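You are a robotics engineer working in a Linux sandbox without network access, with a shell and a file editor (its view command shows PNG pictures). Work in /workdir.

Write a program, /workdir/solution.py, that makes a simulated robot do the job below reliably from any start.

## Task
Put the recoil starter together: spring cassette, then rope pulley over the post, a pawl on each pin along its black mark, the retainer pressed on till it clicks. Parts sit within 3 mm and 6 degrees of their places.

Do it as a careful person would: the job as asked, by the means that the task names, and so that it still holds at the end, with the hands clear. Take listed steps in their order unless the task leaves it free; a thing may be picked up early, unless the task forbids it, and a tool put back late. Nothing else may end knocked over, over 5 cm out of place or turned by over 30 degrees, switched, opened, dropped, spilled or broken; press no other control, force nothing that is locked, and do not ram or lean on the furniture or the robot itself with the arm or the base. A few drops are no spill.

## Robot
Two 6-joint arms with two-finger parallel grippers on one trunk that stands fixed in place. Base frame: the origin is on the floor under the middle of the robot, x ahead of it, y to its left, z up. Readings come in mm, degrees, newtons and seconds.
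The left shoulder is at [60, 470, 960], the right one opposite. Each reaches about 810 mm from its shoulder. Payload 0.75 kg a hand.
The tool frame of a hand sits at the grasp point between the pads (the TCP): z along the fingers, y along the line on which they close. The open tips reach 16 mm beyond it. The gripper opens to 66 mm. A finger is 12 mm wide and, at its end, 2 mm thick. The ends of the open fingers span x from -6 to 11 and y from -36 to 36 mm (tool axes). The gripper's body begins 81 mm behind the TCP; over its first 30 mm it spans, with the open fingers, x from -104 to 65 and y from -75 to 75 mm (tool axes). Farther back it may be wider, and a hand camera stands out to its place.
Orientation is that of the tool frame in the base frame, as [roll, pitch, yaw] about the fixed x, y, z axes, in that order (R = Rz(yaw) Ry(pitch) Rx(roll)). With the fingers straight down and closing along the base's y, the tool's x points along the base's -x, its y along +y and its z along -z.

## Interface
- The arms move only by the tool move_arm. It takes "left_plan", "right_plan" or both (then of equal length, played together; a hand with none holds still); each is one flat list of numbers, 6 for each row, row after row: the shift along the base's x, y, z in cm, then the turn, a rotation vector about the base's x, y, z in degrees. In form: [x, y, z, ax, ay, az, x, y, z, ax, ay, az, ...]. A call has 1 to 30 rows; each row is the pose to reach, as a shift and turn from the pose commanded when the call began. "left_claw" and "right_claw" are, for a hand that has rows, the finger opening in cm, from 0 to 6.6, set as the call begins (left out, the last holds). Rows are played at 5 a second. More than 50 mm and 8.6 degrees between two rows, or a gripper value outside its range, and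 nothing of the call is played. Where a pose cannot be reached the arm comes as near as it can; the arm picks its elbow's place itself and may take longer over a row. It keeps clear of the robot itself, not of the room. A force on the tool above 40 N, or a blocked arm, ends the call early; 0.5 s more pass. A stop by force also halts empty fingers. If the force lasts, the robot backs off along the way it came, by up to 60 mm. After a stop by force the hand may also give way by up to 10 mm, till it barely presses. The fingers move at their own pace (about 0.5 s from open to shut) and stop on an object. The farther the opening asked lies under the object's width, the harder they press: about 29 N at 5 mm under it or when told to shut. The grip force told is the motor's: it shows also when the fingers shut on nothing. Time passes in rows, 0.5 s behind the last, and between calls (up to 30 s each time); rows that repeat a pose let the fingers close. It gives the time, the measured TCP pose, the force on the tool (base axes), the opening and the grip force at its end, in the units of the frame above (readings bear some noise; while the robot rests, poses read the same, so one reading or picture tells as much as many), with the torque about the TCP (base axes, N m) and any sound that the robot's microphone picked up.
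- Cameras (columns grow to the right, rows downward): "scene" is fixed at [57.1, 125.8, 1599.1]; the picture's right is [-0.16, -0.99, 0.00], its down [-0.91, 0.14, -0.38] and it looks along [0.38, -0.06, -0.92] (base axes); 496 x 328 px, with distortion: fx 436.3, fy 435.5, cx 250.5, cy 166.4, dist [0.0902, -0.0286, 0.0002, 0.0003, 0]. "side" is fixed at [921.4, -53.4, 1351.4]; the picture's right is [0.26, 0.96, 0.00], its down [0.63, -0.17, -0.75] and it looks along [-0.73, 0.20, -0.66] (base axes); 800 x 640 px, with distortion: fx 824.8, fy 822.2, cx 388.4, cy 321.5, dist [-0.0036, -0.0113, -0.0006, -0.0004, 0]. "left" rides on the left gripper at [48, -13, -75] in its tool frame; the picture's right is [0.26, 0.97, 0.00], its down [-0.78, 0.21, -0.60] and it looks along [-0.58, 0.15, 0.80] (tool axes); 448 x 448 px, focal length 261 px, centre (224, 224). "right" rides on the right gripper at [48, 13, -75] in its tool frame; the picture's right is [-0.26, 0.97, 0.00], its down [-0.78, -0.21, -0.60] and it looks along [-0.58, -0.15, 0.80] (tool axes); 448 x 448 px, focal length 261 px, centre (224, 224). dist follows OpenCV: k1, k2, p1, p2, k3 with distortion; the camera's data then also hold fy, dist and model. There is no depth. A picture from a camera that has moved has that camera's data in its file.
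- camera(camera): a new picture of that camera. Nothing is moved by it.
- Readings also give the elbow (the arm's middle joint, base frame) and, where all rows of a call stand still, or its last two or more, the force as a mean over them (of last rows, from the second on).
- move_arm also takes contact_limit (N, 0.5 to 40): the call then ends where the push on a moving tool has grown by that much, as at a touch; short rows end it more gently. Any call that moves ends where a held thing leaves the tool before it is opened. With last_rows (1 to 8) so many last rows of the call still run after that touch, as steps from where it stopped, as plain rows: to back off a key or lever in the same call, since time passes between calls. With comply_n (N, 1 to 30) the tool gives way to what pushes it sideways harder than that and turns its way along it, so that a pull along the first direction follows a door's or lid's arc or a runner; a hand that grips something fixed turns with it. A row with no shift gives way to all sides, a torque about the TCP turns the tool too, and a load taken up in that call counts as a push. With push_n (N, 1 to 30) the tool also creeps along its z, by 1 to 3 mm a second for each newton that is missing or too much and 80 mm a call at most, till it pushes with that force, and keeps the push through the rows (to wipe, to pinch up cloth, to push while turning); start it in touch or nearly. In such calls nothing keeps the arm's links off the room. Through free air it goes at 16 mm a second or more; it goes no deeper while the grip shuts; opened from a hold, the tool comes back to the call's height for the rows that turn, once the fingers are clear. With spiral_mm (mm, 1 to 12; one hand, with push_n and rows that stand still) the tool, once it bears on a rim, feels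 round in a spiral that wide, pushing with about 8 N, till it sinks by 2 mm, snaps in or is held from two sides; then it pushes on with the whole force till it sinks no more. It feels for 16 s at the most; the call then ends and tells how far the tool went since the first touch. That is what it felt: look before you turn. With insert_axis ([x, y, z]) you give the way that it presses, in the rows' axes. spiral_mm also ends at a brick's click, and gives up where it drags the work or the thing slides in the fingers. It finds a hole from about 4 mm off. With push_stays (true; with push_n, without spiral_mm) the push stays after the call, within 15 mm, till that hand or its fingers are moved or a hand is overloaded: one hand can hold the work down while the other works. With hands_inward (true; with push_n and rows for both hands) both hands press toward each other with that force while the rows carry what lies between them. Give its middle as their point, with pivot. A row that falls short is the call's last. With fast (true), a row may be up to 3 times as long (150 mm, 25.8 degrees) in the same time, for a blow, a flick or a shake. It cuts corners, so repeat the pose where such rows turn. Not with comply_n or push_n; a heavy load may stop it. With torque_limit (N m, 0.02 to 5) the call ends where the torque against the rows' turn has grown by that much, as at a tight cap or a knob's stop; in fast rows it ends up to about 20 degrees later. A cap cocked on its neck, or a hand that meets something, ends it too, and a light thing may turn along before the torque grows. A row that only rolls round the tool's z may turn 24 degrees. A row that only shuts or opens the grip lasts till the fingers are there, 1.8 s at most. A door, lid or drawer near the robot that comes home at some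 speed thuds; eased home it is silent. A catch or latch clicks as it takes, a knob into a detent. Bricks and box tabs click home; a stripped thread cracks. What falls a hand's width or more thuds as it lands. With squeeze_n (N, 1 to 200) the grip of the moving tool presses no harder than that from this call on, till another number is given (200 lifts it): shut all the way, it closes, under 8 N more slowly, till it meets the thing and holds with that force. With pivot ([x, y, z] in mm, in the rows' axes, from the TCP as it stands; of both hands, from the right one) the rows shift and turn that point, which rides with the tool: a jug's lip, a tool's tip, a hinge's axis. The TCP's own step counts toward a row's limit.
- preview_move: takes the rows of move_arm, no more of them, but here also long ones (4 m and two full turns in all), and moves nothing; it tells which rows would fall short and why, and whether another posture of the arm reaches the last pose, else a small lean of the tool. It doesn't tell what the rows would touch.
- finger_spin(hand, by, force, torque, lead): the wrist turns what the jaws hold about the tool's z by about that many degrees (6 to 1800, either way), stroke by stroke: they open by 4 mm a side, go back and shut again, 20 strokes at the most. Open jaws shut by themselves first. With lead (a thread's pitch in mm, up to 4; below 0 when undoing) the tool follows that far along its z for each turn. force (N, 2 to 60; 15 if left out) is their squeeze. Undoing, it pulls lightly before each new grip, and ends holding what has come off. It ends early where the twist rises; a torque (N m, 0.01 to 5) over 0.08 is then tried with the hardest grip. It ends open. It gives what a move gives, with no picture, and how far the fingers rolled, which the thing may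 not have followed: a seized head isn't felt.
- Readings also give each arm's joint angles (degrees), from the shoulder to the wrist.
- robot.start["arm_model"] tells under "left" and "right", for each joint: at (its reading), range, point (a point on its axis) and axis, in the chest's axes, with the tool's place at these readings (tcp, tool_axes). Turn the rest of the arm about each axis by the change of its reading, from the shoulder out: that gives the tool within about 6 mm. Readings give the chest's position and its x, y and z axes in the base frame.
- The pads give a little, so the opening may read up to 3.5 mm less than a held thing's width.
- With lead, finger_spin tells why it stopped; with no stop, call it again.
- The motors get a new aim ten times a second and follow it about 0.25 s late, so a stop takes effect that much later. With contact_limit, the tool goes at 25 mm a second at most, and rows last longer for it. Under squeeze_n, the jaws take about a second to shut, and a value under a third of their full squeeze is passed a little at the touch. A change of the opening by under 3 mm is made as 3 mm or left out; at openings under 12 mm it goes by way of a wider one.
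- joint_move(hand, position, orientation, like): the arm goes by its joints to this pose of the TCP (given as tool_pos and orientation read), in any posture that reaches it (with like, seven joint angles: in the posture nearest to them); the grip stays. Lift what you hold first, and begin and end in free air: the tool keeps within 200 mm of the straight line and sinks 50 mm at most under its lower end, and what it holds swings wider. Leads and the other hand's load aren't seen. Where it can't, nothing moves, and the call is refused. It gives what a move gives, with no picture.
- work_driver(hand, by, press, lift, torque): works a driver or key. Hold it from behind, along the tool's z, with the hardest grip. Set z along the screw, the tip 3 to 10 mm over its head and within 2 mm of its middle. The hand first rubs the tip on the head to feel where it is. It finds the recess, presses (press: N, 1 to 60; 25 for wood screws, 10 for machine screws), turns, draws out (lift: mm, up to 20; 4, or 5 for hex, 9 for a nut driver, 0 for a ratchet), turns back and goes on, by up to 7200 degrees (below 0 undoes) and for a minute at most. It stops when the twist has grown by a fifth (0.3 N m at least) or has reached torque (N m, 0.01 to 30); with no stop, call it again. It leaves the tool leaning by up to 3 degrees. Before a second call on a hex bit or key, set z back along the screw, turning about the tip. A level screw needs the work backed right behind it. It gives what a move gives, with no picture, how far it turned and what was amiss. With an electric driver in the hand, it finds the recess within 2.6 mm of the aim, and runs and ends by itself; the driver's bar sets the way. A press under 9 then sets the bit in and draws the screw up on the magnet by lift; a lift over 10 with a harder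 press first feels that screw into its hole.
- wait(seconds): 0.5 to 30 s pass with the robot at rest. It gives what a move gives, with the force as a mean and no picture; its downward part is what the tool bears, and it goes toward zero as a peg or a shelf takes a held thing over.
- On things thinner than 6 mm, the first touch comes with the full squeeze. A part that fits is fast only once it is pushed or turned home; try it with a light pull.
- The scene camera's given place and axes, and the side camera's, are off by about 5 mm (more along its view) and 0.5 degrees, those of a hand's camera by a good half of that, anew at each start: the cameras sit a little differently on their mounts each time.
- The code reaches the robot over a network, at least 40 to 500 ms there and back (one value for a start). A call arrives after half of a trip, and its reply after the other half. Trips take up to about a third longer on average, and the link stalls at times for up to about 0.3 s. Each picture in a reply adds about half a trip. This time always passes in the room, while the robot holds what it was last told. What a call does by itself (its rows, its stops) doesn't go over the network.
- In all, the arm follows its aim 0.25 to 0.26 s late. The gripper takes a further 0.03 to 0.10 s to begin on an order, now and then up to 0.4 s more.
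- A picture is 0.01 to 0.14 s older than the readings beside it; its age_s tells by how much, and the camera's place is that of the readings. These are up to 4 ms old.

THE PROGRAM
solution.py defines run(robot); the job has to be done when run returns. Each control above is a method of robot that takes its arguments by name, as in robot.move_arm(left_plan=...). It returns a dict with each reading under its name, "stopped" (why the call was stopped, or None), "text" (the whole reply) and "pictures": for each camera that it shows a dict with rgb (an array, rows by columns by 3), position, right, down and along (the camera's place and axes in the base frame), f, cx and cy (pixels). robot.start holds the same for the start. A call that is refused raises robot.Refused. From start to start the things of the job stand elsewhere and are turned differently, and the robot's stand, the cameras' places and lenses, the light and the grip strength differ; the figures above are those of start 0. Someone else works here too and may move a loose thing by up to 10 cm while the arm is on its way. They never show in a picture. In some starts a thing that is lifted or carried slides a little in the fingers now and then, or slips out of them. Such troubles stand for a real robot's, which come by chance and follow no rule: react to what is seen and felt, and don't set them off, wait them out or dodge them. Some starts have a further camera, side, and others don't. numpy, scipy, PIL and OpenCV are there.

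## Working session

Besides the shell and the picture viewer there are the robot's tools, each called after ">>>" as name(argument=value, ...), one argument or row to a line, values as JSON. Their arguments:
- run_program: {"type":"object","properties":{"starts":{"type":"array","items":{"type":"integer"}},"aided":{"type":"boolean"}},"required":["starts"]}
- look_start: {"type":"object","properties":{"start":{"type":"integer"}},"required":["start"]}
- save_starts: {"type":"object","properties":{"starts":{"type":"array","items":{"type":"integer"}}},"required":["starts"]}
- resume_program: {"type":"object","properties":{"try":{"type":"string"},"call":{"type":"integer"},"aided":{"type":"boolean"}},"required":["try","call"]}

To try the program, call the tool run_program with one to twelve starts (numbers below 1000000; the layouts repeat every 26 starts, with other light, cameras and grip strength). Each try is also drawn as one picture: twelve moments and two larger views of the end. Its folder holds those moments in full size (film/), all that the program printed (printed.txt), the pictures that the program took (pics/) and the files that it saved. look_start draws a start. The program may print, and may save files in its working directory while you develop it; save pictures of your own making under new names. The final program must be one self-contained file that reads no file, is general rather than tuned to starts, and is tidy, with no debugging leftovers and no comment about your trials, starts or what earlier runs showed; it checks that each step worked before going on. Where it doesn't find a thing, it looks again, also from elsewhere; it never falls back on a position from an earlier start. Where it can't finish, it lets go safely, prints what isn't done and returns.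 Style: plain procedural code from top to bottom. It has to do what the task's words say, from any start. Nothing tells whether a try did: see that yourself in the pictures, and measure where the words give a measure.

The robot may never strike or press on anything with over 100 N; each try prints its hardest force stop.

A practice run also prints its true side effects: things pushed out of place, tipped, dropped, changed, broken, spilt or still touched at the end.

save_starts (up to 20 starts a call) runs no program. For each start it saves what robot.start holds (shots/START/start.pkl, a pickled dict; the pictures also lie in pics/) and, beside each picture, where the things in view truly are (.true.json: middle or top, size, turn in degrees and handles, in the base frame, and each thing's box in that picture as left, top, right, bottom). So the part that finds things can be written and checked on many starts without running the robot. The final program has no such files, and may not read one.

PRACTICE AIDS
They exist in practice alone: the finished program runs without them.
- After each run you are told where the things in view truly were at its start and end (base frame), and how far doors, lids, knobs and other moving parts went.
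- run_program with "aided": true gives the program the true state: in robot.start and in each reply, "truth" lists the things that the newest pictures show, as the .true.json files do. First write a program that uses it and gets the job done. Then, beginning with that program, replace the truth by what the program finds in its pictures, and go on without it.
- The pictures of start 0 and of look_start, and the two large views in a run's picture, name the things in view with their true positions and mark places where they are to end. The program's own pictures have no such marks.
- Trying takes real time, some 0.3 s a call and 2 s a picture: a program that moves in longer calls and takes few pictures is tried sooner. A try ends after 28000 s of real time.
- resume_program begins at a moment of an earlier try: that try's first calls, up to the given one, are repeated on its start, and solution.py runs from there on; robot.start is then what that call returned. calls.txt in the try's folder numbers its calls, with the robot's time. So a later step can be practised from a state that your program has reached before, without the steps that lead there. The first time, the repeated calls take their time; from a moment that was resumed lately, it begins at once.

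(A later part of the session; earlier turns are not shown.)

```bash
cd /workdir && cat src/g_job.py
```

```text
# ------------------------------------------------------------------ planning

# For each part: its seat's height in the housing, and how far over the seat its hole gets tight.
SEAT = {"cassette": 4.0, "pulley": 14.0, "pawl": 37.0, "retainer": 47.0}
ENTRY = {"cassette": 42.0, "pulley": 32.0, "pawl": 9.0, "retainer": 8.0}
HOVER = 64.0                # things are carried this high, over the housing's post


def grips(kind, to_seat=True):
    """Ways to hold a part: the tool's pose on it before and after the fingers shut, the opening
    to come with and the width held. To be seated, a pawl is held across its head with its inner flank
    flat on a pad, or the finger would not fit in beside the post. Else it may be taken askew or by its ends."""
    height, opening, width = {"cassette": (1.5, 66, 54.4), "pulley": (14.5, 66, 52.0),
                              "pawl": (3.5, 42, 10.5), "retainer": (6.0, 46, 20.5)}[kind]
    ways = [(0, spin, 0, width, 0) for spin in range(0, 360, 15)]
    if kind == "pawl":
        ways = [(0, spin + side * PAWL_TAPER, side * skew, width, (skew / 15) ** 2) for spin in (0, 180)
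                for side, skew in ([(-1, 0)] if to_seat else product((-1, 1), (0, 22, 44)))]
        if not to_seat:
            ways += [(7.7, spin, 0, 26.0, 3) for spin in (82, 90, 98, 262, 270, 278)]
    holds = []
    for (along, spin, skew, width, risk), tilt in product(ways, range(-40, 55, 5)):
        corner = 5 * abs(np.sin(np.radians(tilt)))
        tips = max(height, 1 + corner) if kind == "pawl" else height + corner
        shut = pose((along, 0, tips), spin, 180 - tilt) @ pose(-FINGERTIP)
        holds.append(SimpleNamespace(pose=pose(yaw=skew) @ shut, shut=shut, opening=opening, width=width,
                                     tilt=tilt, risk=risk))
    return holds


def seats(world, kind):
    """Where a part may go: its base, and its place on that."""
    if kind != "pawl":
        return [(world.housing, pose((0, 0, SEAT[kind]), yaw)) for yaw in range(0, 360, 15)]
    taken = [pawl.place for pawl in seated(world, "pawl")]
    return [(world.pulley, pin) for pin in PINS if all(apart(pin, place) > 10 for place in taken)]


def pin_of(pawl):
    return min(PINS, key=lambda pin: apart(pin, pawl.place))


def off_mark(pawl):
    return yaw_of(inv(pin_of(pawl)) @ pawl.place)


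def seat_price(world, arm, frame, grip, solids):
    """The cost of holding a part at its seat. The camera judges best from straight above,
    and an outstretched arm is unsteady."""
    elbow = joints_for(arm, raised(frame @ grip.pose, 30))[2]
    return (cost(world, arm, frame @ grip.pose, HAND_POINTS, solids) + ((grip.tilt + 26) / 45) ** 2
            + (max(0, 58 - elbow) / 8) ** 2)


def seat_options(world, arm, thing):
    """For each grip that will do, the easiest seat: price, grip, base and place."""
    solids, options, known = cylinders(others(world, thing)), [], {}
    places = [(base, place, base.pose @ place) for base, place in seats(world, thing.kind)]
    sequel = [0] * len(places)
    if thing.kind == "pulley":
        sequel = [min(50, *(seat_price(world, other, frame @ PINS[0], grip, solids)
                            for other in world.arms for grip in grips("pawl")[::2])) for _, _, frame in places]
    for grip in grips(thing.kind):
        prices = []
        for (_, _, frame), extra in zip(places, sequel):
            key = tuple(np.round(frame @ grip.pose, 2).ravel())
            if key not in known:
                known[key] = seat_price(world, arm, frame, grip, solids)
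            prices.append(known[key] + 2 * extra)
        if min(prices) < np.inf:
            options.append((min(prices) - 2 * min(sequel), grip, *places[np.argmin(prices)][:2]))
    return options


def pick_price(world, arm, thing, grip):
    solids = cylinders(others(world, thing))
    on_assembly = apart(thing.pose, world.housing.pose) < 25
    points = HAND_POINTS if on_assembly else hand_points(grip.opening)
    return (cost(world, arm, thing.pose @ grip.pose, points, solids) + grip.risk
            + 0.7 * (not arm.calibrated) + 2 * world.failures * world.chance.random())


def free_spots(world, thing):
    """Spots with room for a part, where the bench is known to be: between the things on it."""
    corners = [other.pose[:2, 3] for other in world.things if other.pose is not None] + world.stands
    hull = cv2.convexHull(np.array(corners + list(world.clutter[:3, :2]), np.float32))
    solids = np.vstack([cylinders(others(world, thing)), world.clutter])
    return [spot for spot in GRID[::10, ::10].reshape(-1, 2)
            if cv2.pointPolygonTest(hull, tuple(map(float, spot)), True) > RADIUS[thing.kind] - 15
            and (norm(solids[:, :2] - spot, axis=1) - solids[:, 2]).min() > RADIUS[thing.kind] + 28]


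def resting_place(world, arm):
    """Where an arm can put back what it holds: where that came from, or near there."""
    thing, grasp = arm.grasp.thing, arm.grasp
    points, solids = hand_points(grasp.width + 16, (thing.kind, grasp.pose)), cylinders(others(world, thing))
    home = thing.home[:2, 3]
    frames = [pose((*spot, BENCH_HEIGHT), yaw_of(thing.home) + turn)
              for spot in [home] + sorted(free_spots(world, thing), key=lambda spot: norm(spot - home))[:40]
              for turn in range(0, 360, 30)]
    return min(frames, key=lambda frame: cost(world, arm, frame @ inv(grasp.pose), points, solids)
               + norm(frame[:2, 3] - home) / 30)


def plan_relay(world, thing, endings):
    """The easiest way to set a part down where an arm can take it on to its seat."""
    solids, spots, best = cylinders(others(world, thing)), free_spots(world, thing), (np.inf,)
    for arm, (finisher, options) in product(world.arms, endings):
        picks = sorted(((pick_price(world, arm, thing, grip), grip) for grip in grips(thing.kind, False)),
                       key=lambda pick: pick[0])[:12]
        options = sorted(options, key=lambda option: option[0])[:12]
        if not options or picks[0][0] + options[0][0] > best[0]:
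            continue
        spots.sort(key=lambda spot: max(distance(arm, spot) - 40, distance(finisher, spot), 480)
                   + 0.1 * norm(spot - thing.pose[:2, 3]))
        for spot, yaw in product(spots[:12:2], range(0, 360, 20)):
            frame = pose((*spot, BENCH_HEIGHT), yaw)
            first, grip = min(((price + strain(arm, frame @ grip.shut), grip) for price, grip in picks),
                              key=lambda leg: leg[0])
            second, last = min(((option[0] + strain(finisher, frame @ option[1].pose), option[1])
                                for option in options), key=lambda leg: leg[0])
            price = first / 2 + min(second, 30 + distance(finisher, spot) / 20) + 0.7 * (not finisher.calibrated)
            if price < best[0] and all(clearance(world, frame @ hold.shut, hand_points(hold.opening), solids) > 10
                                       for hold in (grip, last)):
                best = price, arm, grip, None, frame
    return best


def plan(world, thing):
    """The next move of a part: arm, grip, base and place; without a base, a stop on the bench."""
    endings = [(arm, seat_options(world, arm, thing)) for arm in world.arms]
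    moves = [(price + pick_price(world, arm, thing, grip), arm, grip, base, place)
             for arm, options in endings for price, grip, base, place in options]
    best = min(moves, key=lambda option: option[0], default=(np.inf,))
    easiest = min([option[0] for _, options in endings for option in options], default=np.inf)
    if best[0] > easiest + 6:
        relay = plan_relay(world, thing, endings)
        note(' direct', best[0], 'relay', relay[0], 'easiest', easiest)
        best = relay if relay[0] + 3 < best[0] else best
    if best[0] == np.inf:
        raise Failure(f"no arm can bring the {thing.kind} to its seat")
    note('PLAN', thing.kind, best[0], best[1].side, 'tilt', best[2].tilt, 'w', best[2].width, 'relay' if best[3] is None else 'seat', best[4][:2, 3], joints_for(best[1], thing.pose @ best[2].pose))
    return best[1:]


# ------------------------------------------------------------------ handling a part

def held_pose(arm):
    return tool_of(arm) @ arm.grasp.pose


def holding(arm):
    return arm.grasp is not None and abs(arm.opening - arm.grasp.width) < 4


def rise(arm, height=HOVER):
    """Lift the fingertips, or the underside of what they hold, to a height over the bench."""
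    tool = tool_of(arm)
    lowest = held_pose(arm)[2, 3] if arm.grasp else carry_points(tool, FINGERTIP)[2] - 2
    if BENCH_HEIGHT + height - lowest > 3:
        move(arm, raised(tool, BENCH_HEIGHT + height - lowest), step=9)


def take(world, arm, thing, grip):
    """Come down on a part, looking on the way, grip it and lift it."""
    thing.measured = False
    set_opening(arm, grip.opening)
    travel(world, arm, raised(thing.pose @ grip.pose, max(35, BENCH_HEIGHT + HOVER - thing.pose[2, 3])))
    floor = thing.pose[2, 3] if apart(thing.pose, world.housing.pose) < RADIUS["housing"] else BENCH_HEIGHT
    for height, span in ((22, 18), (0, 5)):
        picture = behind(hand_picture(arm), ("post", world.housing.pose))
        keep('over_' + thing.kind, arm, picture)
        found, quality = wide_fit(picture, thing.kind, raised(thing.pose, floor - thing.pose[2, 3]), span,
                                  ON_BENCH, NEAR_YAWS.get(thing.kind, (0,)))
        note('  over', quality, to_vector(inv(thing.pose) @ found), found[2, 3] - floor)
        if quality < SEEN:
            raise Failure(f"the {thing.kind} is not where it was")
        thing.pose = level(found)
        goal = thing.pose @ grip.pose
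        move(arm, raised(goal, height + 14), raised(goal, height + 2), step=8)
    settle(arm, raised(goal, 2))
    lower(arm, goal, FINGERTIP, beyond=0)
    note('  grip at', miss(arm, arm.joints, goal, FINGERTIP))
    in_hand = inv(tool_of(arm)) @ thing.pose
    in_hand[1, 3] = inv(grip.shut)[1, 3]
    if thing.kind == "pawl":
        in_hand[:3, :3] = inv(grip.shut)[:3, :3]
    for _ in range(2):
        set_opening(arm, 0)
    arm.grasp = SimpleNamespace(thing=thing, pose=in_hand, prior=in_hand, width=grip.width)
    if apart(thing.pose, world.housing.pose) > RADIUS["housing"]:
        thing.home = thing.pose
        world.stands.append(thing.pose[:2, 3])
    note('  width', arm.opening)
    if not holding(arm):
        raise Failure(f"the fingers have missed the {thing.kind}")
    rise(arm)
    picture = hand_picture(arm)
    keep('held_' + thing.kind, arm, picture)
    sight_held(arm, picture)


def sight_held(arm, picture):
    """Measure how the part lies in the fingers; it may have slid."""
    grasp, tool = arm.grasp, tool_of(arm)
    kind = grasp.thing.kind
    if not holding(arm):
        raise Failure(f"the {kind} has slipped out of the fingers")
    found, quality = close_fit(picture, kind, tool @ grasp.prior, (1.5, 1.5, 0.7, 1, 1, 4))
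    slid = best_fit([wide_fit(picture, kind, raised(tool @ grasp.prior, drop), 6, (5, 5, 4, 8, 8, 12),
                              NEAR_YAWS.get(kind, (0,))) for drop in (0, -4)])
    note('  held', quality, to_vector(inv(tool @ grasp.prior) @ found), 'loose', slid[1], to_vector(inv(tool @ grasp.prior) @ slid[0]))
    if slid[1] > quality + 0.12:
        found, quality = slid
        grasp.prior = inv(tool) @ found
    if quality < 0.4:
        keep('heldbad_' + kind, arm, picture)
        raise Failure(f"the {kind} lies badly in the fingers")
    grasp.pose = inv(tool) @ found


def at_height(picture, frame, height):
    """An upright frame, slid along the line of sight to its known height."""
    sight = frame[:3, 3] - picture.camera[:3, 3]
    return pose(sight * (height - frame[2, 3]) / sight[2]) @ frame


def sight_pawl(picture, guess, span, yaws):
    """The pose of a pawl that sits on its pin, or None."""
    found, quality = wide_fit(picture, "pawl", guess, span, (2, 2, 1, 0.7, 0.7, 8), yaws)
    note('  pawl on pin', quality, to_vector(inv(guess) @ found))
    return at_height(picture, level(found, 9), guess[2, 3]) if quality > SEEN + 0.1 else None


def turned_to(frame, sightings):
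    """The pulley's frame, turned so that its pins lie under the pawls that were seen."""
    turns = [wrap(bearing((inv(frame) @ found)[:, 3]) - bearing(pin_of(pawl)[:, 3])) for pawl, found in sightings]
    note('  by pawl', np.array(turns))
    return frame @ pose(yaw=np.mean(turns or [0]))


def sight_assembly(world, picture):
    """Measure the housing and what is on it; the pulley turns freely, and so do the pawls.
    Gives the pawls that were seen."""
    housing = sight_housing(world, picture, (8, 8, 1, 0.5, 0.5, 5))
    if housing is None:
        world.housing.measured = False
        raise Failure("the housing is not where it was")
    place_housing(world, level(housing, 46))
    pulley, pawls = world.pulley, seated(world, "pawl")
    if pulley.base is None:
        return []
    picture, sightings = behind(picture, ("post", world.housing.pose)), []
    for pawl in pawls:
        found = sight_pawl(picture, pawl.pose, 4.8, range(-30, 31, 6))
        if found is not None:
            sightings.append((pawl, found))
            pawl.pose = found
    guess = turned_to(pulley.pose, sightings)
    found, quality = wide_fit(behind(picture, *[("pawl", pawl.pose) for pawl in pawls]), "pulley", guess,
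                              1.2, (1, 1, 0.7, 0.5, 0.5, 8), (0,) if pawls else range(-24, 25, 3))
    note('  pulley q', quality, to_vector(inv(guess) @ found))
    found = at_height(picture, level(found, 23), guess[2, 3]) if quality > SEEN else guess
    if len(sightings) == 2:
        found = turned_to(found, sightings)
    note('  pulley off', to_vector(inv(world.housing.pose) @ found)[:2], [np.round((inv(pin_of(pawl)) @ inv(found) @ frame)[:2, 3], 2) for pawl, frame in sightings])
    pulley.place = inv(world.housing.pose) @ found
    for pawl, frame in sightings:
        pawl.place = inv(found) @ frame
    place_housing(world, world.housing.pose)
    return [pawl for pawl, _ in sightings]


def aim(world, arm, base, place):
    """From one picture of both the part and its seat: the tool pose at which it sits."""
    picture, kind = hand_picture(arm), arm.grasp.thing.kind
    keep('aim_' + kind, arm, picture)
    sight_held(arm, picture)
    sight_assembly(world, behind(picture, (kind, held_pose(arm))))
    target = base.pose @ place
    if kind != "pawl":
        target = pose(target[:3, 3], yaw_of(held_pose(arm)))
    return target @ inv(arm.grasp.pose)


def release(arm):
    """Open the fingers and lift them away."""
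    relax(arm)
    thing = arm.grasp.thing
    thing.pose, thing.measured, arm.grasp = level(held_pose(arm)), False, None
    set_opening(arm, min(WIDE_OPEN, arm.opening + (4 if thing.kind == "pawl" else 16)))
    keep('open_' + thing.kind, arm, hand_picture(arm))
    rise(arm, max(HOVER, thing.pose[2, 3] - BENCH_HEIGHT + 30))
    set_opening(arm, WIDE_OPEN)


def put_down(world, arm, frame):
    """Set the held part on the bench."""
    goal = frame @ inv(arm.grasp.pose)
    travel(world, arm, raised(goal, HOVER))
    move(arm, raised(goal, 8), step=9)
    lower(arm, goal, arm.grasp.pose[:3, 3], beyond=2)
    release(arm)


def insert(world, arm, base, place):
    """Line the held part up over its post or pin and let it down; if it catches, try again."""
    kind, entry = arm.grasp.thing.kind, ENTRY[arm.grasp.thing.kind]
    travel(world, arm, raised(base.pose @ place @ inv(arm.grasp.pose), entry + 21))
    goal = aim(world, arm, base, place)
    move(arm, raised(goal, entry + 13), step=6)
    settle(arm, raised(goal, entry + 13), arm.grasp.pose[:3, 3], across=1.2)
    for along, across in ((0, 0), (0, 0), (0.9, 0), (-0.9, 0), (0, 0.9), (0, -0.9), (1.8, 0), (-1.8, 0)):
        shift = pose(pose(yaw=yaw_of(goal))[:3, :3] @ (along, across, 0))
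        for _ in range(4):
            move(arm, raised(shift @ goal, entry + 4), step=3)
            settle(arm, raised(shift @ goal, entry + 4), arm.grasp.pose[:3, 3], across=0.5, upright=1.6)
            goal = aim(world, arm, base, place)
            error = miss(arm, steady_joints(arm), shift @ goal, arm.grasp.pose[:3, 3])
            note('  lined', error)
            if norm(error[:2]) < 1 and norm(error[3:]) < 3:
                break
        height = lower(arm, shift @ goal, arm.grasp.pose[:3, 3], 0.5 if kind == "pawl" else 4, entry)
        note('  LOWERED', kind, height)
        if height < (5 if kind == "retainer" else 2.5):
            return
        move(arm, raised(tool_of(arm), entry + 4 - height), step=4, free=False)
        goal = aim(world, arm, base, place)
    raise Failure(f"the {kind} does not go on")


def roll_to_mark(world, arm, place):
    """The pulley may have turned under the pawl that is held on its pin: roll the hand after it."""
    for _ in range(3):
        relax(arm)
        aim(world, arm, world.pulley, place)
        off = yaw_of(inv(world.pulley.pose @ place) @ held_pose(arm))
        note('  ROLL', off)
        if abs(off) < 1.5:
            return
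        follow(arm, [steady_joints(arm) - (0, 0, 0, 0, 0, np.clip(off, -12, 12) / tool_of(arm)[2, 2])], free=False)


def plan_pinch(world, pawl):
    """Arm, tool pose on the pulley and opening with which to swing a pawl toward its mark."""
    solids, options = cylinders(others(world, pawl)), []
    post = cylinders([SimpleNamespace(kind="post", pose=world.housing.pose)])
    for arm, grip, most in product(world.arms, grips("pawl"), (30, 18, 9)):
        swing = np.clip(off_mark(pawl), -most, most)
        opening = 2 * (PAWL_LENGTH * abs(np.sin(np.radians(swing))) + PAWL_TIP + 3)
        place = pin_of(pawl) @ pose(yaw=off_mark(pawl) - swing) @ pose((PAWL_LENGTH + 2, 0, 1), PAWL_TAPER)
        gap = clearance(world, world.pulley.pose @ place @ grip.pose, hand_points(opening), post)
        if gap > 1:
            price = seat_price(world, arm, world.pulley.pose @ place, grip, solids)
            options.append((price + 4 / gap + 2 * arm.parked - abs(swing) / 4, arm, place @ grip.pose, opening))
    best = min(options, key=lambda option: option[0], default=(np.inf,))
    if best[0] == np.inf:
        raise Failure("no arm can get at the pawl's tip")
    note('PINCH', best[0], best[1].side, best[3], joints_for(best[1], world.pulley.pose @ best[2]))
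    return best[1:]


def turn_to_mark(world, pawl):
    """Swing a pawl round its pin: the fingers close in loosely on its tip, over the mark's."""
    arm, place, opening = plan_pinch(world, pawl)
    use(world, arm)
    travel(world, arm, raised(world.pulley.pose @ place, 26))
    for height, across in ((16, 1.2), (8, 0.6), (0, 0.5)):
        picture = hand_picture(arm)
        keep('pinch_pawl', arm, picture)
        sight_assembly(world, picture)
        set_opening(arm, opening)
        goal = raised(world.pulley.pose @ place, height)
        move(arm, goal, step=4)
        settle(arm, goal, across=across, upright=1.5)
    note('  pinch at', to_vector(inv(goal) @ tool_of(arm)))
    for width in (7, opening):
        set_opening(arm, width)
    rise(arm)
    set_opening(arm, WIDE_OPEN)


def inspect_pawls(world):
    """See both pawls on their pins, and give the one that lies farther off its mark."""
    spot, pawls = world.housing.pose[:2, 3], seated(world, "pawl")
    arm = min(world.arms, key=lambda arm: distance(arm, spot) + 150 * arm.parked)
    use(world, arm)
    for turn in (0, 50, -50, 0):
        picture = look_at(world, arm, spot, turn, 20, 85)
        keep('inspect_pawl', arm, picture)
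        seen = sight_assembly(world, picture)
        note('  MARKS', len(seen), np.array([off_mark(pawl) for pawl in pawls]))
        if len(seen) == 2:
            return max(pawls, key=lambda pawl: abs(off_mark(pawl)))
        for pawl in pawls:
            if all(pawl is not other for other in seen):
                picture = behind(picture, ("post", world.housing.pose))
                found = sight_pawl(picture, world.pulley.pose @ pin_of(pawl), 2.4, range(-120, 121, 8))
                if found is not None:
                    pawl.place = inv(world.pulley.pose) @ found
        place_housing(world, world.housing.pose)
    for pawl in pawls:
        if all(pawl is not other for other in seen):
            pawl.base, pawl.measured = None, False
    raise Failure("a pawl is not on its pin")


def align_pawls(world):
    for count in range(8):
        pawl = inspect_pawls(world)
        if abs(off_mark(pawl)) < (4 if count < 5 else 5):
            return
        turn_to_mark(world, pawl)
    raise Failure("a pawl does not come to lie along its mark")


def press_home(arm):
    """Press the held retainer straight down, harder and harder, until it clicks.
    Each joint is led by as much as it gives under that push."""
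    start = backward(arm.side, arm.command)
    lead = -effects(arm, arm.joints, arm.grasp.pose[:3, 3])[2] * GIVE
    commands = [forward(arm.side, start + lead * push) for push in range(0, 70, 5)]
    for count in range(1, len(commands)):
        if arm.clicked or arm.reply[arm.side + "_force"][2] > 32:
            break
        send(arm, [commands[count]] * 2)
        note('  push', count, carry_points(held_pose(arm), (0, 0, 0)), arm.reply[arm.side + '_force'], arm.clicked)
    send(arm, commands[count - 1::-1])
    if not arm.clicked:
        raise Failure("the retainer does not click")


def check_seat(world, arm, thing, base, place):
    """Look at a part that has been let go. It counts as seated only if it lies at its place."""
    picture = hand_picture(arm)
    keep('after_' + thing.kind, arm, picture)
    sight_assembly(world, behind(picture, (thing.kind, thing.pose)))
    target = pose((base.pose @ place)[:3, 3], yaw_of(thing.pose))
    if thing.kind == "pawl":
        picture = behind(picture, ("post", world.housing.pose))
    found, quality = wide_fit(picture, thing.kind, target, 4, (3, 3, 2, 1.5, 1.5, 8), ALL_YAWS.get(thing.kind, (0,)))
    error = to_vector(inv(target) @ found)
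    note('  CHECK', thing.kind, quality, error)
    if quality < SEEN - 0.1:
        raise Failure(f"the {thing.kind} is not to be seen at its place")
    thing.pose, thing.measured = level(found), True
    if norm(error[:3]) > 2.7 or norm(error[3:5]) > 4:
        raise Failure(f"the {thing.kind} does not lie at its place")
    thing.pose = at_height(picture, thing.pose, target[2, 3])
    thing.base, thing.place = base, inv(base.pose) @ thing.pose


# ------------------------------------------------------------------ the job

def recover(world, arm):
    """After a mishap, put back what a hand still holds and lift the hand clear."""
    if arm.parked:
        return
    set_opening(arm, 0 if holding(arm) else min(WIDE_OPEN, arm.opening + 16))
    if holding(arm) and arm.grasp.thing.base is None:
        rise(arm)
        if not world.housing.measured:
            survey(world)
        put_down(world, arm, resting_place(world, arm))
    elif holding(arm):
        release(arm)
    arm.grasp = None
    rise(arm)


def let_go(world, arm):
    """Set down what a hand holds right where it is."""
    if holding(arm):
        frame = held_pose(arm)
        lower(arm, raised(tool_of(arm), BENCH_HEIGHT - frame[2, 3]), arm.grasp.pose[:3, 3], beyond=2)
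        release(arm)
    arm.grasp = None
    rise(arm)


def install(world, kind):
    """Bring a part of this kind to its seat."""
    if not world.housing.measured:
        find_housing(world)
    if kind == "retainer":
        align_pawls(world)
    for _ in range(6):
        thing = find(world, kind)
        arm, grip, base, place = plan(world, thing)
        if not arm.calibrated:
            calibrate(world, arm)
            continue
        use(world, arm)
        take(world, arm, thing, grip)
        if base is not None:
            break
        put_down(world, arm, place)
    else:
        raise Failure(f"the {kind} cannot be brought within reach")
    arm.clicked = False
    insert(world, arm, base, place)
    if kind == "pawl":
        roll_to_mark(world, arm, place)
    elif kind == "retainer":
        press_home(arm)
        thing.base, thing.place = base, place
    release(arm)
    check_seat(world, arm, thing, base, place)


def to_do(world):
    return [thing.kind for thing in sorted(world.things[1:], key=lambda thing: SEAT[thing.kind]) if thing.base is None]


def attempt(step, *arguments):
    """Whether a step has worked; if not, the reason is printed."""
    try:
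        step(*arguments)
        return True
    except (Failure, arguments[0].robot.Refused) as trouble:
        print(f"Trouble: {trouble}.")
        return False


def run(robot):
    world = new_world(robot)
    while to_do(world) and world.failures < 3:
        if attempt(install, world, to_do(world)[0]):
            world.failures = 0
        else:
            world.failures += 1
            for arm in world.arms:
                attempt(recover, world, arm) or attempt(let_go, world, arm)
    for arm in world.arms:
        attempt(park, world, arm)
    print("Not done: " + ", ".join(to_do(world)) if to_do(world) else "The starter is assembled.")
```

```bash
cd /workdir && cat src/c_see.py src/d_find.py
```

```text
# ------------------------------------------------------------------ the parts

BENCH_HEIGHT = 702.0        # each arm is calibrated to read the bench so
PIN_RADIUS, MARK_ANGLE = 17.0, 101.9
PAWL_HEAD, PAWL_TIP, PAWL_LENGTH = 6.1, 2.55, 19.0
PAWL_TAPER = np.degrees(np.arcsin((PAWL_HEAD - PAWL_TIP) / PAWL_LENGTH))
PINS = [pose(yaw=turn) @ pose((PIN_RADIUS, 0, 23), MARK_ANGLE) for turn in (0, 180)]

# upright cylinders that make up each thing: x, y, radius, bottom, top
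BODY = {
    "housing": [(0, 0, 7, 0, 55), (0, 0, 57, 0, 23), (56, 32, 13, 0, 23), (-56, 32, 13, 0, 23), (0, -65, 13, 0, 23),
                (0, 74, 18, 0, 26), (22, 77, 15, 0, 26), (-22, 77, 15, 0, 26)],
    "post": [(0, 0, 7, 37, 46), (0, 0, 4.5, 46, 55)],
    "cassette": [(0, 0, 27.5, 0, 10)],
    "pulley": [(0, 0, 39, 0, 13.3), (0, 0, 26.6, 13, 23), (17, 0, 2.5, 23, 32), (-17, 0, 2.5, 23, 32)],
    "pawl": [(0, 0, 6.2, 0, 9), (7, 0, 5, 0, 9), (13, 0, 3.9, 0, 9), (19, 0, 2.7, 0, 9)],
    "retainer": [(0, 0, 21, 0, 3), (0, 0, 11, 3, 14)],
}

# An edge is a row of: point, tangent, outward direction, colour channel, sign of the
# channel's step outward (0: either), and the side of the thing on which it shows.
LIGHT, RED, WARM = 0, 1, 2
ANY, NEAR, FAR, FOOT = range(4)


def outline(points, outward, z, channel, sign, side=ANY):
    ones = np.ones(len(points))
    return np.c_[points, z * ones, -outward[:, 1], outward[:, 0], 0 * ones, outward, 0 * ones,
                 np.outer(ones, (channel, sign, side))]


def ring(radius, count):
    outward = heading((np.arange(count) + 0.5) * 360 / count)
    return radius * outward, outward


def teardrop(head, tip, length, frame=np.eye(4)):
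    flank = np.degrees(np.arccos((head - tip) / length))
    shares = (np.arange(12) + 0.5) / 12
    angles = np.r_[flank + shares * (360 - 2 * flank), flank * np.linspace(-0.85, 0.85, 7),
                   [flank] * 12, [-flank] * 12]
    along = np.r_[np.zeros(12), np.ones(7), shares, shares][:, None]
    points = along * (length, 0) + (head + (tip - head) * along) * heading(angles)
    return points @ frame[:2, :2].T + frame[:2, 3], heading(angles) @ frame[:2, :2].T


def vents():
    along = np.array([39.4, 42.7, 46, 39.4, 42.7, 46, 36.1, 49.35])
    outward = np.array([(0, 1)] * 3 + [(0, -1)] * 3 + [(-1, 0), (1, 0)])
    points = np.c_[along, 1.53 * outward[:, 1]]
    turns = [pose(yaw=angle)[:2, :2].T for angle in range(0, 360, 15)]
    return np.vstack([points @ t for t in turns]), np.vstack([outward @ t for t in turns])


def flanks(radius, heights, eye, channel):
    """The outlines of a dark upright cylinder as seen from the eye."""
    spread = np.degrees(np.arccos(min(1, radius / norm(eye[:2]))))
    return np.array([(*radius * out, z, 0, 0, 1, *out, 0, channel, 1, ANY)
                     for out in heading(bearing(eye) + np.array([spread, -spread])) for z in heights])


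EDGES = {
    "housing": np.vstack([
        outline(*ring(55.7, 72), 22, RED, -1, FAR), outline(*ring(55.7, 72), 22, LIGHT, 0, NEAR),
        outline(*ring(52.1, 72), 22, LIGHT, 1, FAR), outline(*ring(52.1, 72), 22, LIGHT, 0, NEAR),
        outline(*vents(), 4, RED, 1), outline(*ring(3.3, 12), 55, LIGHT, 0)]),
    "cassette": np.vstack([
        outline(*ring(27.4, 72), 10.2, LIGHT, 0, FAR), outline(*ring(27.5, 72), 0, LIGHT, 0, FOOT),
        outline(*ring(7.6, 32), 10.2, LIGHT, 1)]),
    "pulley": np.vstack([
        outline(*ring(38.9, 60), 13.3, LIGHT, 0), outline(*ring(26.6, 48), 23, LIGHT, -1),
        outline(*ring(7.6, 20), 23, LIGHT, 1),
        *[outline(*teardrop(6.6, 3.0, 18.9, pin), 23, LIGHT, 1) for pin in PINS]]),
    "pawl": np.vstack([
        outline(*teardrop(PAWL_HEAD, PAWL_TIP, PAWL_LENGTH), 9, WARM, -1, FAR),
        outline(*teardrop(PAWL_HEAD, PAWL_TIP, PAWL_LENGTH), 9, LIGHT, 0, NEAR),
        outline(*teardrop(PAWL_HEAD, PAWL_TIP, PAWL_LENGTH), 0, WARM, -1, FOOT),
        outline(*ring(2.93, 16), 9, LIGHT, 1)]),
    "retainer": np.vstack([
        outline(*ring(20.9, 56), 2.9, WARM, -1, FAR), outline(*ring(20.9, 56), 2.9, LIGHT, 0, NEAR),
        outline(*ring(20.9, 56), 0, WARM, -1, FOOT), outline(*ring(10.95, 32), 14, LIGHT, 0),
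        outline(*ring(10.95, 32), 2.9, LIGHT, 1, NEAR), outline(*ring(4.95, 20), 14, LIGHT, 1)]),
}

EDGES["coils"] = np.vstack([EDGES["cassette"], *[
    outline(*ring(11.35 + 1.991 * coil + 0.43 * sign, 16 + coil), 10.2, LIGHT, sign)
    for coil in range(8) for sign in (1, -1)]])

# edges of the left hand's open fingers in the tool frame: from, to, outward, samples
FINGER_LINES = [
    ((10.09, -33.4, 14.47), (20.04, -40, -20.22), (1, 0, 0), 14),
    ((6.32, -32.83, 16.3), (0.38, -32.76, 16.3), (0, 1, 0), 6),
    ((-1.67, -33, 13.72), (-6.17, -33, -40.1), (-1, 0, 0), 14),
    ((8.67, 35.3, 16.49), (17.72, 40, -16.47), (1, 0, 0), 14),
    ((6.08, 32.66, 16.3), (0.32, 32.65, 16.3), (0, -1, 0), 6),
    ((-2.4, 33, 11.77), (-11.28, 33, -30.85), (-1, 0, 0), 14)]
EDGES["left"] = np.array([(*point, *np.subtract(b, a) / norm(np.subtract(b, a)), *out, LIGHT, 1, ANY)
                          for a, b, out, count in FINGER_LINES for point in np.linspace(a, b, count)])
EDGES["right"] = EDGES["left"] * [1, -1, 1, 1, -1, 1, 1, -1, 1, 1, 1, 1]
FINGER = np.array([(-1.9, 0, 16.4), (8.4, 0, 16.4), (8.4, 2, 16.4), (-23, 5.6, -50), (29, 11, -50),
                   (18, 30, -50), (-23, 30, -50)])


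def visible_edges(kind, eye):
    """The edges of a thing that it does not hide itself from an eye in its own frame."""
    edges = EDGES[kind]
    if kind == "housing":
        edges = np.vstack([edges, flanks(7, np.linspace(7, 42, 12), eye, RED)])
    elif kind == "retainer":
        edges = np.vstack([edges, flanks(10.95, np.linspace(5, 12, 5), eye, LIGHT)])
    flat, z, sight = edges[:, :2], edges[:, 2:3], eye - edges[:, :3]
    facing = (sight * edges[:, 6:9]).sum(1) / norm(sight, axis=1)
    shown = np.choose(edges[:, 11].astype(int), [True, facing > 0.15, facing < 0, facing >= 0])
    slope = sight[:, :2] / sight[:, 2:]
    if kind == "housing":
        shown &= (z[:, 0] > 21) | (norm(flat + slope * (22 - z), axis=1) < 51)
    for x, y, radius, bottom, top in {"housing": BODY["housing"][:1], "pulley": BODY["pulley"][1:],
                                      "retainer": BODY["retainer"][1:]}.get(kind, []):
        offset = flat - (x, y)
        rise = -(offset * slope).sum(1, keepdims=True) / ((slope ** 2).sum(1, keepdims=True) + 1e-9)
        rise = np.clip(rise, np.maximum(bottom - z, 0), np.maximum(top - z, 0))
        shown &= ~((z[:, 0] < top - 1) & (norm(offset, axis=1) > radius + 0.7)
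                   & (norm(offset + slope * rise, axis=1) < radius + 0.7))
    return edges[shown]


# ------------------------------------------------------------------ measuring in pictures

def prepare(raw):
    """A picture with its camera's pose, its colour channels and a mask of hidden pixels."""
    u, _, vt = np.linalg.svd(np.c_[raw["right"], raw["down"], raw["along"]])
    red, green, blue = cv2.split((raw["rgb"].astype(np.float32) / 255) ** 2.2)
    return SimpleNamespace(
        rgb=raw["rgb"], camera=rigid(u @ vt, raw["position"]), hidden=np.zeros(red.shape, np.uint8),
        focal=np.array([raw["f"], raw.get("fy", raw["f"])]), dist=raw.get("dist", (0, 0)),
        centre=np.array([raw["cx"], raw["cy"]]) - 0.5,
        channels=[(red + green + blue) / 3, red - (green + blue) / 2, red - 2 * blue])


def project(picture, frame, points):
    """The pixels of points that are given in a frame."""
    seen = carry_points(inv(picture.camera) @ frame, points)
    flat = seen[..., :2] / np.maximum(seen[..., 2:], 1)
    square = np.minimum((flat ** 2).sum(-1, keepdims=True), 2)
    return flat * (1 + picture.dist[0] * square + picture.dist[1] * square ** 2) * picture.focal + picture.centre


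def hide_hull(mask, pixels):
    hull = cv2.convexHull(np.round(pixels).astype(np.int32))
    cv2.fillConvexPoly(mask, hull, 1)
    cv2.polylines(mask, [hull], True, 1, 5)


def behind(picture, *things):
    """A copy of the picture in which what these things cover counts as hidden."""
    copy = SimpleNamespace(**{**vars(picture), "hidden": picture.hidden.copy()})
    for kind, frame in things:
        for x, y, radius, bottom, top in BODY[kind]:
            points = [(*point, z) for point in ring(radius, 24)[0] + (x, y) for z in (bottom, top)]
            hide_hull(copy.hidden, project(picture, frame, points))
    return copy


def hand_picture(arm):
    """A new picture of an arm's camera, with the fingers hidden."""
    picture = prepare(arm.robot.camera(camera=arm.side)["pictures"][arm.side])
    note('    tremor', backward(arm.side, picture.camera @ inv(arm.given_mount)) - arm.joints, (arm.joints - steady_joints(arm))[3:])
    tool = tool_of(arm)
    picture.camera = tool @ arm.mount
    for way in (1, -1):
        finger = (FINGER + (0, arm.opening / 2 + (1.2 if arm.grasp else 0), 0)) * (1, way, 1)
        hide_hull(picture.hidden, project(picture, tool, finger))
    return picture


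def edges_in_view(picture, kind, frame):
    """A thing's edges that can be seen, with their pixels and outward normals in the picture."""
    edges = visible_edges(kind, (inv(frame) @ picture.camera)[:3, 3])
    pixels, ahead, outside = (project(picture, frame, edges[:, :3] + step)
                              for step in (0, 0.01 * edges[:, 3:6], 0.01 * edges[:, 6:9]))
    normals = (ahead - pixels)[:, ::-1] * (-1, 1)
    normals /= norm(normals, axis=1, keepdims=True) + 1e-12
    normals[(normals * (outside - pixels)).sum(1) < 0] *= -1
    keep = ((pixels > 4) & (pixels < np.array(picture.hidden.shape[::-1]) - 5)).all(1)
    columns, rows = np.round(pixels[keep]).astype(int).T
    keep[keep] = picture.hidden[rows, columns] == 0
    return edges[keep], pixels[keep], normals[keep]


def seek_edges(picture, edges, pixels, normals, reach):
    """For each edge, how far along its normal the picture shows it, and how clearly."""
    steps, index = np.arange(-reach - 1, reach + 1.01, 0.5), np.arange(len(edges))
    samples = 0
    for aside in (-0.7, 0, 0.7):
        grid = (pixels + aside * normals[:, ::-1] * (-1, 1))[:, None] + normals[:, None] * steps[:, None]
        samples += np.stack([cv2.remap(channel, grid.astype(np.float32), None, cv2.INTER_CUBIC)
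                             for channel in picture.channels]) / 3
    profile = samples[edges[:, 9].astype(int), index]
    slope = (profile[:, 2:] - profile[:, :-2]) / (samples[LIGHT].mean(1, keepdims=True) + 0.01)
    slope = np.where(edges[:, 10:11] == 0, np.abs(slope), slope * edges[:, 10:11])
    middle = slope[:, 1:-1]
    merit = ((middle >= slope[:, 2:]) & (middle > slope[:, :-2])) * np.sqrt(np.maximum(middle, 0))
    best = (merit * np.exp(-0.5 * (steps[2:-2] / reach) ** 2)).argmax(1)
    before, peak, after = (slope[index, best + k] for k in range(3))
    found = merit.max(1) > 0
    offsets = steps[best + 2] + 0.25 * (before - after) / np.minimum(before - 2 * peak + after, -1e-9)
    return np.where(found, offsets, 0), np.where(found, peak, 0)


def fit(picture, kind, guess, doubt, reaches=(5, 3, 2, 2, 1.5, 1.5), start=None):
    """Draw a thing's pose onto its edges in the picture. doubt tells how far each of the six
    numbers of the guess may be off. Gives the pose and its quality: the share of edges that
    agree, less if the pose has strayed beyond belief."""
    frame = guess if start is None else start
    for reach in reaches:
        edges, pixels, normals = edges_in_view(picture, kind, frame)
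        if len(edges) < 20:
            return guess, 0.0
        offsets, strength = seek_edges(picture, edges, pixels, normals, reach)
        shift = np.stack([((project(picture, frame, edges[:, :3] + 0.01 * axis) - pixels) * normals).sum(1)
                          for axis in np.eye(3)], 1) / 0.01
        effect = np.c_[shift, np.radians(np.cross(edges[:, :3], shift))]
        pull, strayed = (0.4 * reach / np.array(doubt)) ** 2, to_vector(inv(guess) @ frame)
        trust, change = np.clip(strength / 0.15, 0, 1) * (strength > 0.03), np.zeros(6)
        for power in (1, 1, 1, 2, 2, 2):
            weights = trust / (1 + ((offsets - effect @ change) / (reach / 4)) ** 2) ** power
            change = np.linalg.solve(effect.T * weights @ effect + np.diag(pull),
                                     effect.T * weights @ offsets - pull * strayed)
        frame = frame @ from_vector(change)
    excess = max(0, norm(to_vector(inv(guess) @ frame) / doubt) - 2.5)
    return frame, np.mean((np.abs(offsets - effect @ change) < 0.7) & (trust > 0)) - 0.15 * excess


def search(picture, kind, guess, span, yaws=(0,)):
    """Slide and turn a thing in its plane; gives the few poses at which its edges match best."""
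    light = cv2.GaussianBlur(picture.channels[LIGHT], (0, 0), 4) + 0.01
    slopes = np.stack([np.dstack(np.gradient(cv2.GaussianBlur(channel, (0, 0), 1.6))[::-1])
                       for channel in picture.channels]) / light[..., None]
    slopes *= (picture.hidden == 0)[..., None] / np.sqrt((slopes ** 2).sum(-1, keepdims=True) + 0.0016)
    steps = np.linspace(-span, span, 2 * int(span / 1.2) + 1)
    shifts = np.array([(x, y, 0) for x in steps for y in steps])
    scores = np.full((len(yaws), len(shifts)), -1.0)
    for row, yaw in zip(scores, yaws):
        frame = guess @ pose(yaw=yaw)
        edges, _, normals = edges_in_view(picture, kind, frame)
        if len(edges):
            pixels = np.round(project(picture, frame, edges[:, :3] + shifts[:, None])).astype(int)
            pixels = pixels.clip(0, np.array(light.shape[::-1]) - 1)
            match = (slopes[edges[:, 9].astype(int), pixels[..., 1], pixels[..., 0]] * normals).sum(-1)
            row[:] = np.where(edges[:, 10] == 0, np.abs(match) / 2, match * edges[:, 10]).sum(1) / (len(edges) + 20)
    found = []
    while len(found) < 3 and scores.max() > -2:
        turn, shift = np.unravel_index(scores.argmax(), scores.shape)
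        found.append(guess @ pose(yaw=yaws[turn]) @ pose(shifts[shift]))
        scores[np.outer(np.abs(np.array(yaws) - yaws[turn]) < 25, norm(shifts - shifts[shift], axis=1) < 3)] = -2
    return found


def best_fit(fits):
    return max(fits, key=lambda found: found[1])


def close_fit(picture, kind, guess, doubt):
    """Fit a thing near a good guess. From close by, the cassette's coils help its faint outline."""
    found = fit(picture, kind, guess, doubt)
    if kind != "cassette" or norm(picture.camera[:3, 3] - guess[:3, 3]) > 205:
        return found
    return best_fit([fit(picture, "coils", guess, doubt, (2, 1.5, 1.5, 1.5), start @ pose((x, y, 0)))
                     for start in (guess, found[0]) for x, y in ((0, 0), (1, 0), (-1, 0), (0, 1), (0, -1))])


def wide_fit(picture, kind, guess, span, doubt, yaws=(0,)):
    """Search for a thing round a rough guess, then fit it."""
    best = guess, 0.0
    for candidate in search(picture, kind, guess, span, yaws):
        if best[1] < 0.85:
            best = best_fit([best, close_fit(picture, kind, candidate, doubt)])
    return best


def find_mount(arm, pictures):
    """The camera's true place on the hand, from the edges of the open fingers. These are dark
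    and stay put, so they stand out in the lightest pixels of several pictures."""
    lightest = SimpleNamespace(**vars(pictures[0]))
    lightest.camera, lightest.hidden = arm.given_mount, 0 * lightest.hidden
    lightest.channels = [np.max([picture.channels[LIGHT] for picture in pictures], 0)]
    fingers, quality = best_fit([fit(lightest, arm.side, pose(shift), (4, 4, 4, 0.3, 0.3, 0.3), (10, 6, 4, 2, 1.5))
                                 for shift in product((0, -5, 5), repeat=3)])
    note('mount', quality, to_vector(fingers))
    return inv(fingers) @ arm.given_mount, quality


# ------------------------------------------------------------------ finding things

CELL = 2.0
GRID = np.stack(np.meshgrid(np.arange(160, 820, CELL), np.arange(-440, 560, CELL), indexing="ij"), -1)


def within(spot, radius):
    return norm(GRID - spot, axis=2) < radius


def plan_view(picture, height):
    """What lies at a height over the bench, as seen from above: its lightness, its redness and
    its blueness, each against the usual value, and the share of it that the picture shows."""
    points = np.dstack([GRID, np.full(GRID.shape[:2], BENCH_HEIGHT + height)])
    pixels = project(picture, np.eye(4), points).astype(np.float32)
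    sight = points - picture.camera[:3, 3]
    shown = cv2.remap(1 - picture.hidden, pixels, None, cv2.INTER_NEAREST) > 0
    shown &= (sight @ picture.camera[:3, 2] > 40) & (-sight[..., 2] > 0.35 * norm(sight, axis=2))
    blur = 0.9 * picture.focal[0] / (picture.camera[2, 3] - BENCH_HEIGHT)
    colours = np.log(cv2.GaussianBlur(picture.rgb.astype(np.float32), (0, 0), blur) + 4)
    red, green, blue = cv2.split(cv2.remap(colours, pixels, None, cv2.INTER_LINEAR))
    layers = [(red + green + blue) / 3, red - green, blue - green]
    if shown.any():
        layers = [layer - np.median(layer[shown]) for layer in layers]
    return [layer * shown for layer in layers] + [shown.astype(np.float32)]


def stencil(radius):
    steps = CELL * np.arange(-(radius // CELL), radius // CELL + 1)
    return np.stack(np.meshgrid(steps, steps, indexing="ij"), -1)


def ring_mean(layer, inner, outer):
    distance = norm(stencil(outer), axis=2)
    kernel = (distance >= inner) & (distance <= outer)
    return cv2.filter2D(layer, -1, kernel / kernel.sum())


def ramp(layer, low, high):
    return np.clip((layer - low) / (high - low), 0, 1)


def stands_out(layer, inner, outer, gap):
    """By how much a ring or disc exceeds its surroundings, even their higher parts."""
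    around = [ring_mean(value, outer + gap, outer + gap + 8) for value in (layer, layer ** 2)]
    return ring_mean(layer, inner, outer) - around[0] - 0.7 * np.sqrt(np.maximum(around[1] - around[0] ** 2, 0))


def red_paint(view):
    return ramp(view[1] + view[2].clip(max=0), 0.1, 0.35)


def black_paint(view):
    return ramp(-view[0], 0.1, 0.5) * (1 - red_paint(view))


def likeness(picture, kind):
    """How much each spot of the bench looks like a kind of thing; about 1 for a clear one."""
    light, red, blue, shown = view = plan_view(picture, {"housing": 14, "pulley": 23}.get(kind, 7))
    if kind == "housing":
        paint = red_paint(view) + 0.3 * (1 - shown)
        return (ring_mean(paint, 47, 58) - ring_mean(paint, 70, 82)) / 0.75
    if kind == "retainer":
        return stands_out(ramp(-blue - red.clip(min=0), 0, 0.4), 8, 18, 8) / 0.7
    if kind == "pawl":
        return stands_out(ramp(np.minimum(1.5 * red, -blue), 0, 0.5), 0, 6, 11) / 0.6
    if kind == "cassette":
        steel = stands_out((blue - red).clip(-0.05, 0.2), 9, 24, 8) / 0.1
        return np.minimum(steel, 1) * (0.4 + 0.6 * ramp(ring_mean(light, 11, 20) - ring_mean(light, 0, 5), -0.05, 0.2))
    spots, light = stencil(26), light.clip(-1, 0.5)
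    inside = norm(spots, axis=2) <= 26
    spread = np.sqrt(np.maximum(ring_mean(light ** 2, 0, 26) - ring_mean(light, 0, 26) ** 2, 0) + 0.02)
    best = 0
    for yaw in range(0, 180, 15):
        marks = [(0, 0, 7.6)] + [(*(pose(yaw=yaw) @ pin @ (x, 0, 0, 1))[:2], radius)
                                 for pin in PINS for x, _, radius, _, _ in BODY["pawl"]]
        white = np.min([norm(spots - (x, y), axis=2) > radius for x, y, radius in marks], 0)
        kernel = inside * (white - white[inside].mean()) / white[inside].std() / inside.sum()
        best = np.maximum(best, cv2.filter2D(light, -1, kernel))
    return best / spread / 0.7


def clutter_likeness(picture):
    """Evidence for and against the bottle, the funnel and a carton at each spot."""
    foot, middle, shoulder, cap = (plan_view(picture, height) for height in (6, 72, 135, 194))
    disc = (norm(stencil(30), axis=2) <= 30).astype(np.uint8)

    def solid(view):
        return cv2.morphologyEx(red_paint(view), cv2.MORPH_CLOSE, disc)

    def brown(view):
        return ramp(view[1] - view[2], 0, 0.25) * (1 - red_paint(view))

    def vote(colour, view, radius):
        return ring_mean((2 * colour(view) - 1) * view[3], 0, radius)

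    return {"bottle": (sum(vote(solid, view, 34) for view in (foot, middle, shoulder)) + vote(black_paint, cap, 16)) / 4,
            "funnel": vote(red_paint, foot, 44) - 2 * ring_mean(solid(foot), 52, 62),
            "carton": (vote(brown, foot, 52) + vote(brown, middle, 52)) / 2}


def handle_yaw(picture, spot):
    """The housing's yaw, from the black starter handle at its side."""
    view = plan_view(picture, 18)
    black = black_paint(view) * ramp(-view[0], 0.3, 1)
    outward = norm(GRID - spot, axis=2)
    near = (outward > 66) & (outward < 90)
    ways = (GRID - spot)[near] / outward[near, None]
    return max(range(0, 360, 5), key=lambda yaw: black[near][ways @ heading(yaw + 90) > 0.93].sum())


def peaks(scores, spacing, least, count=4):
    """The best spots of a map, in their order, as pairs of score and place."""
    scores, found = scores.copy(), []
    while len(found) < count and scores.max() > least:
        spot = GRID.reshape(-1, 2)[scores.argmax()]
        found.append((scores.max(), spot))
        scores[within(spot, spacing)] = 0
    return found
```

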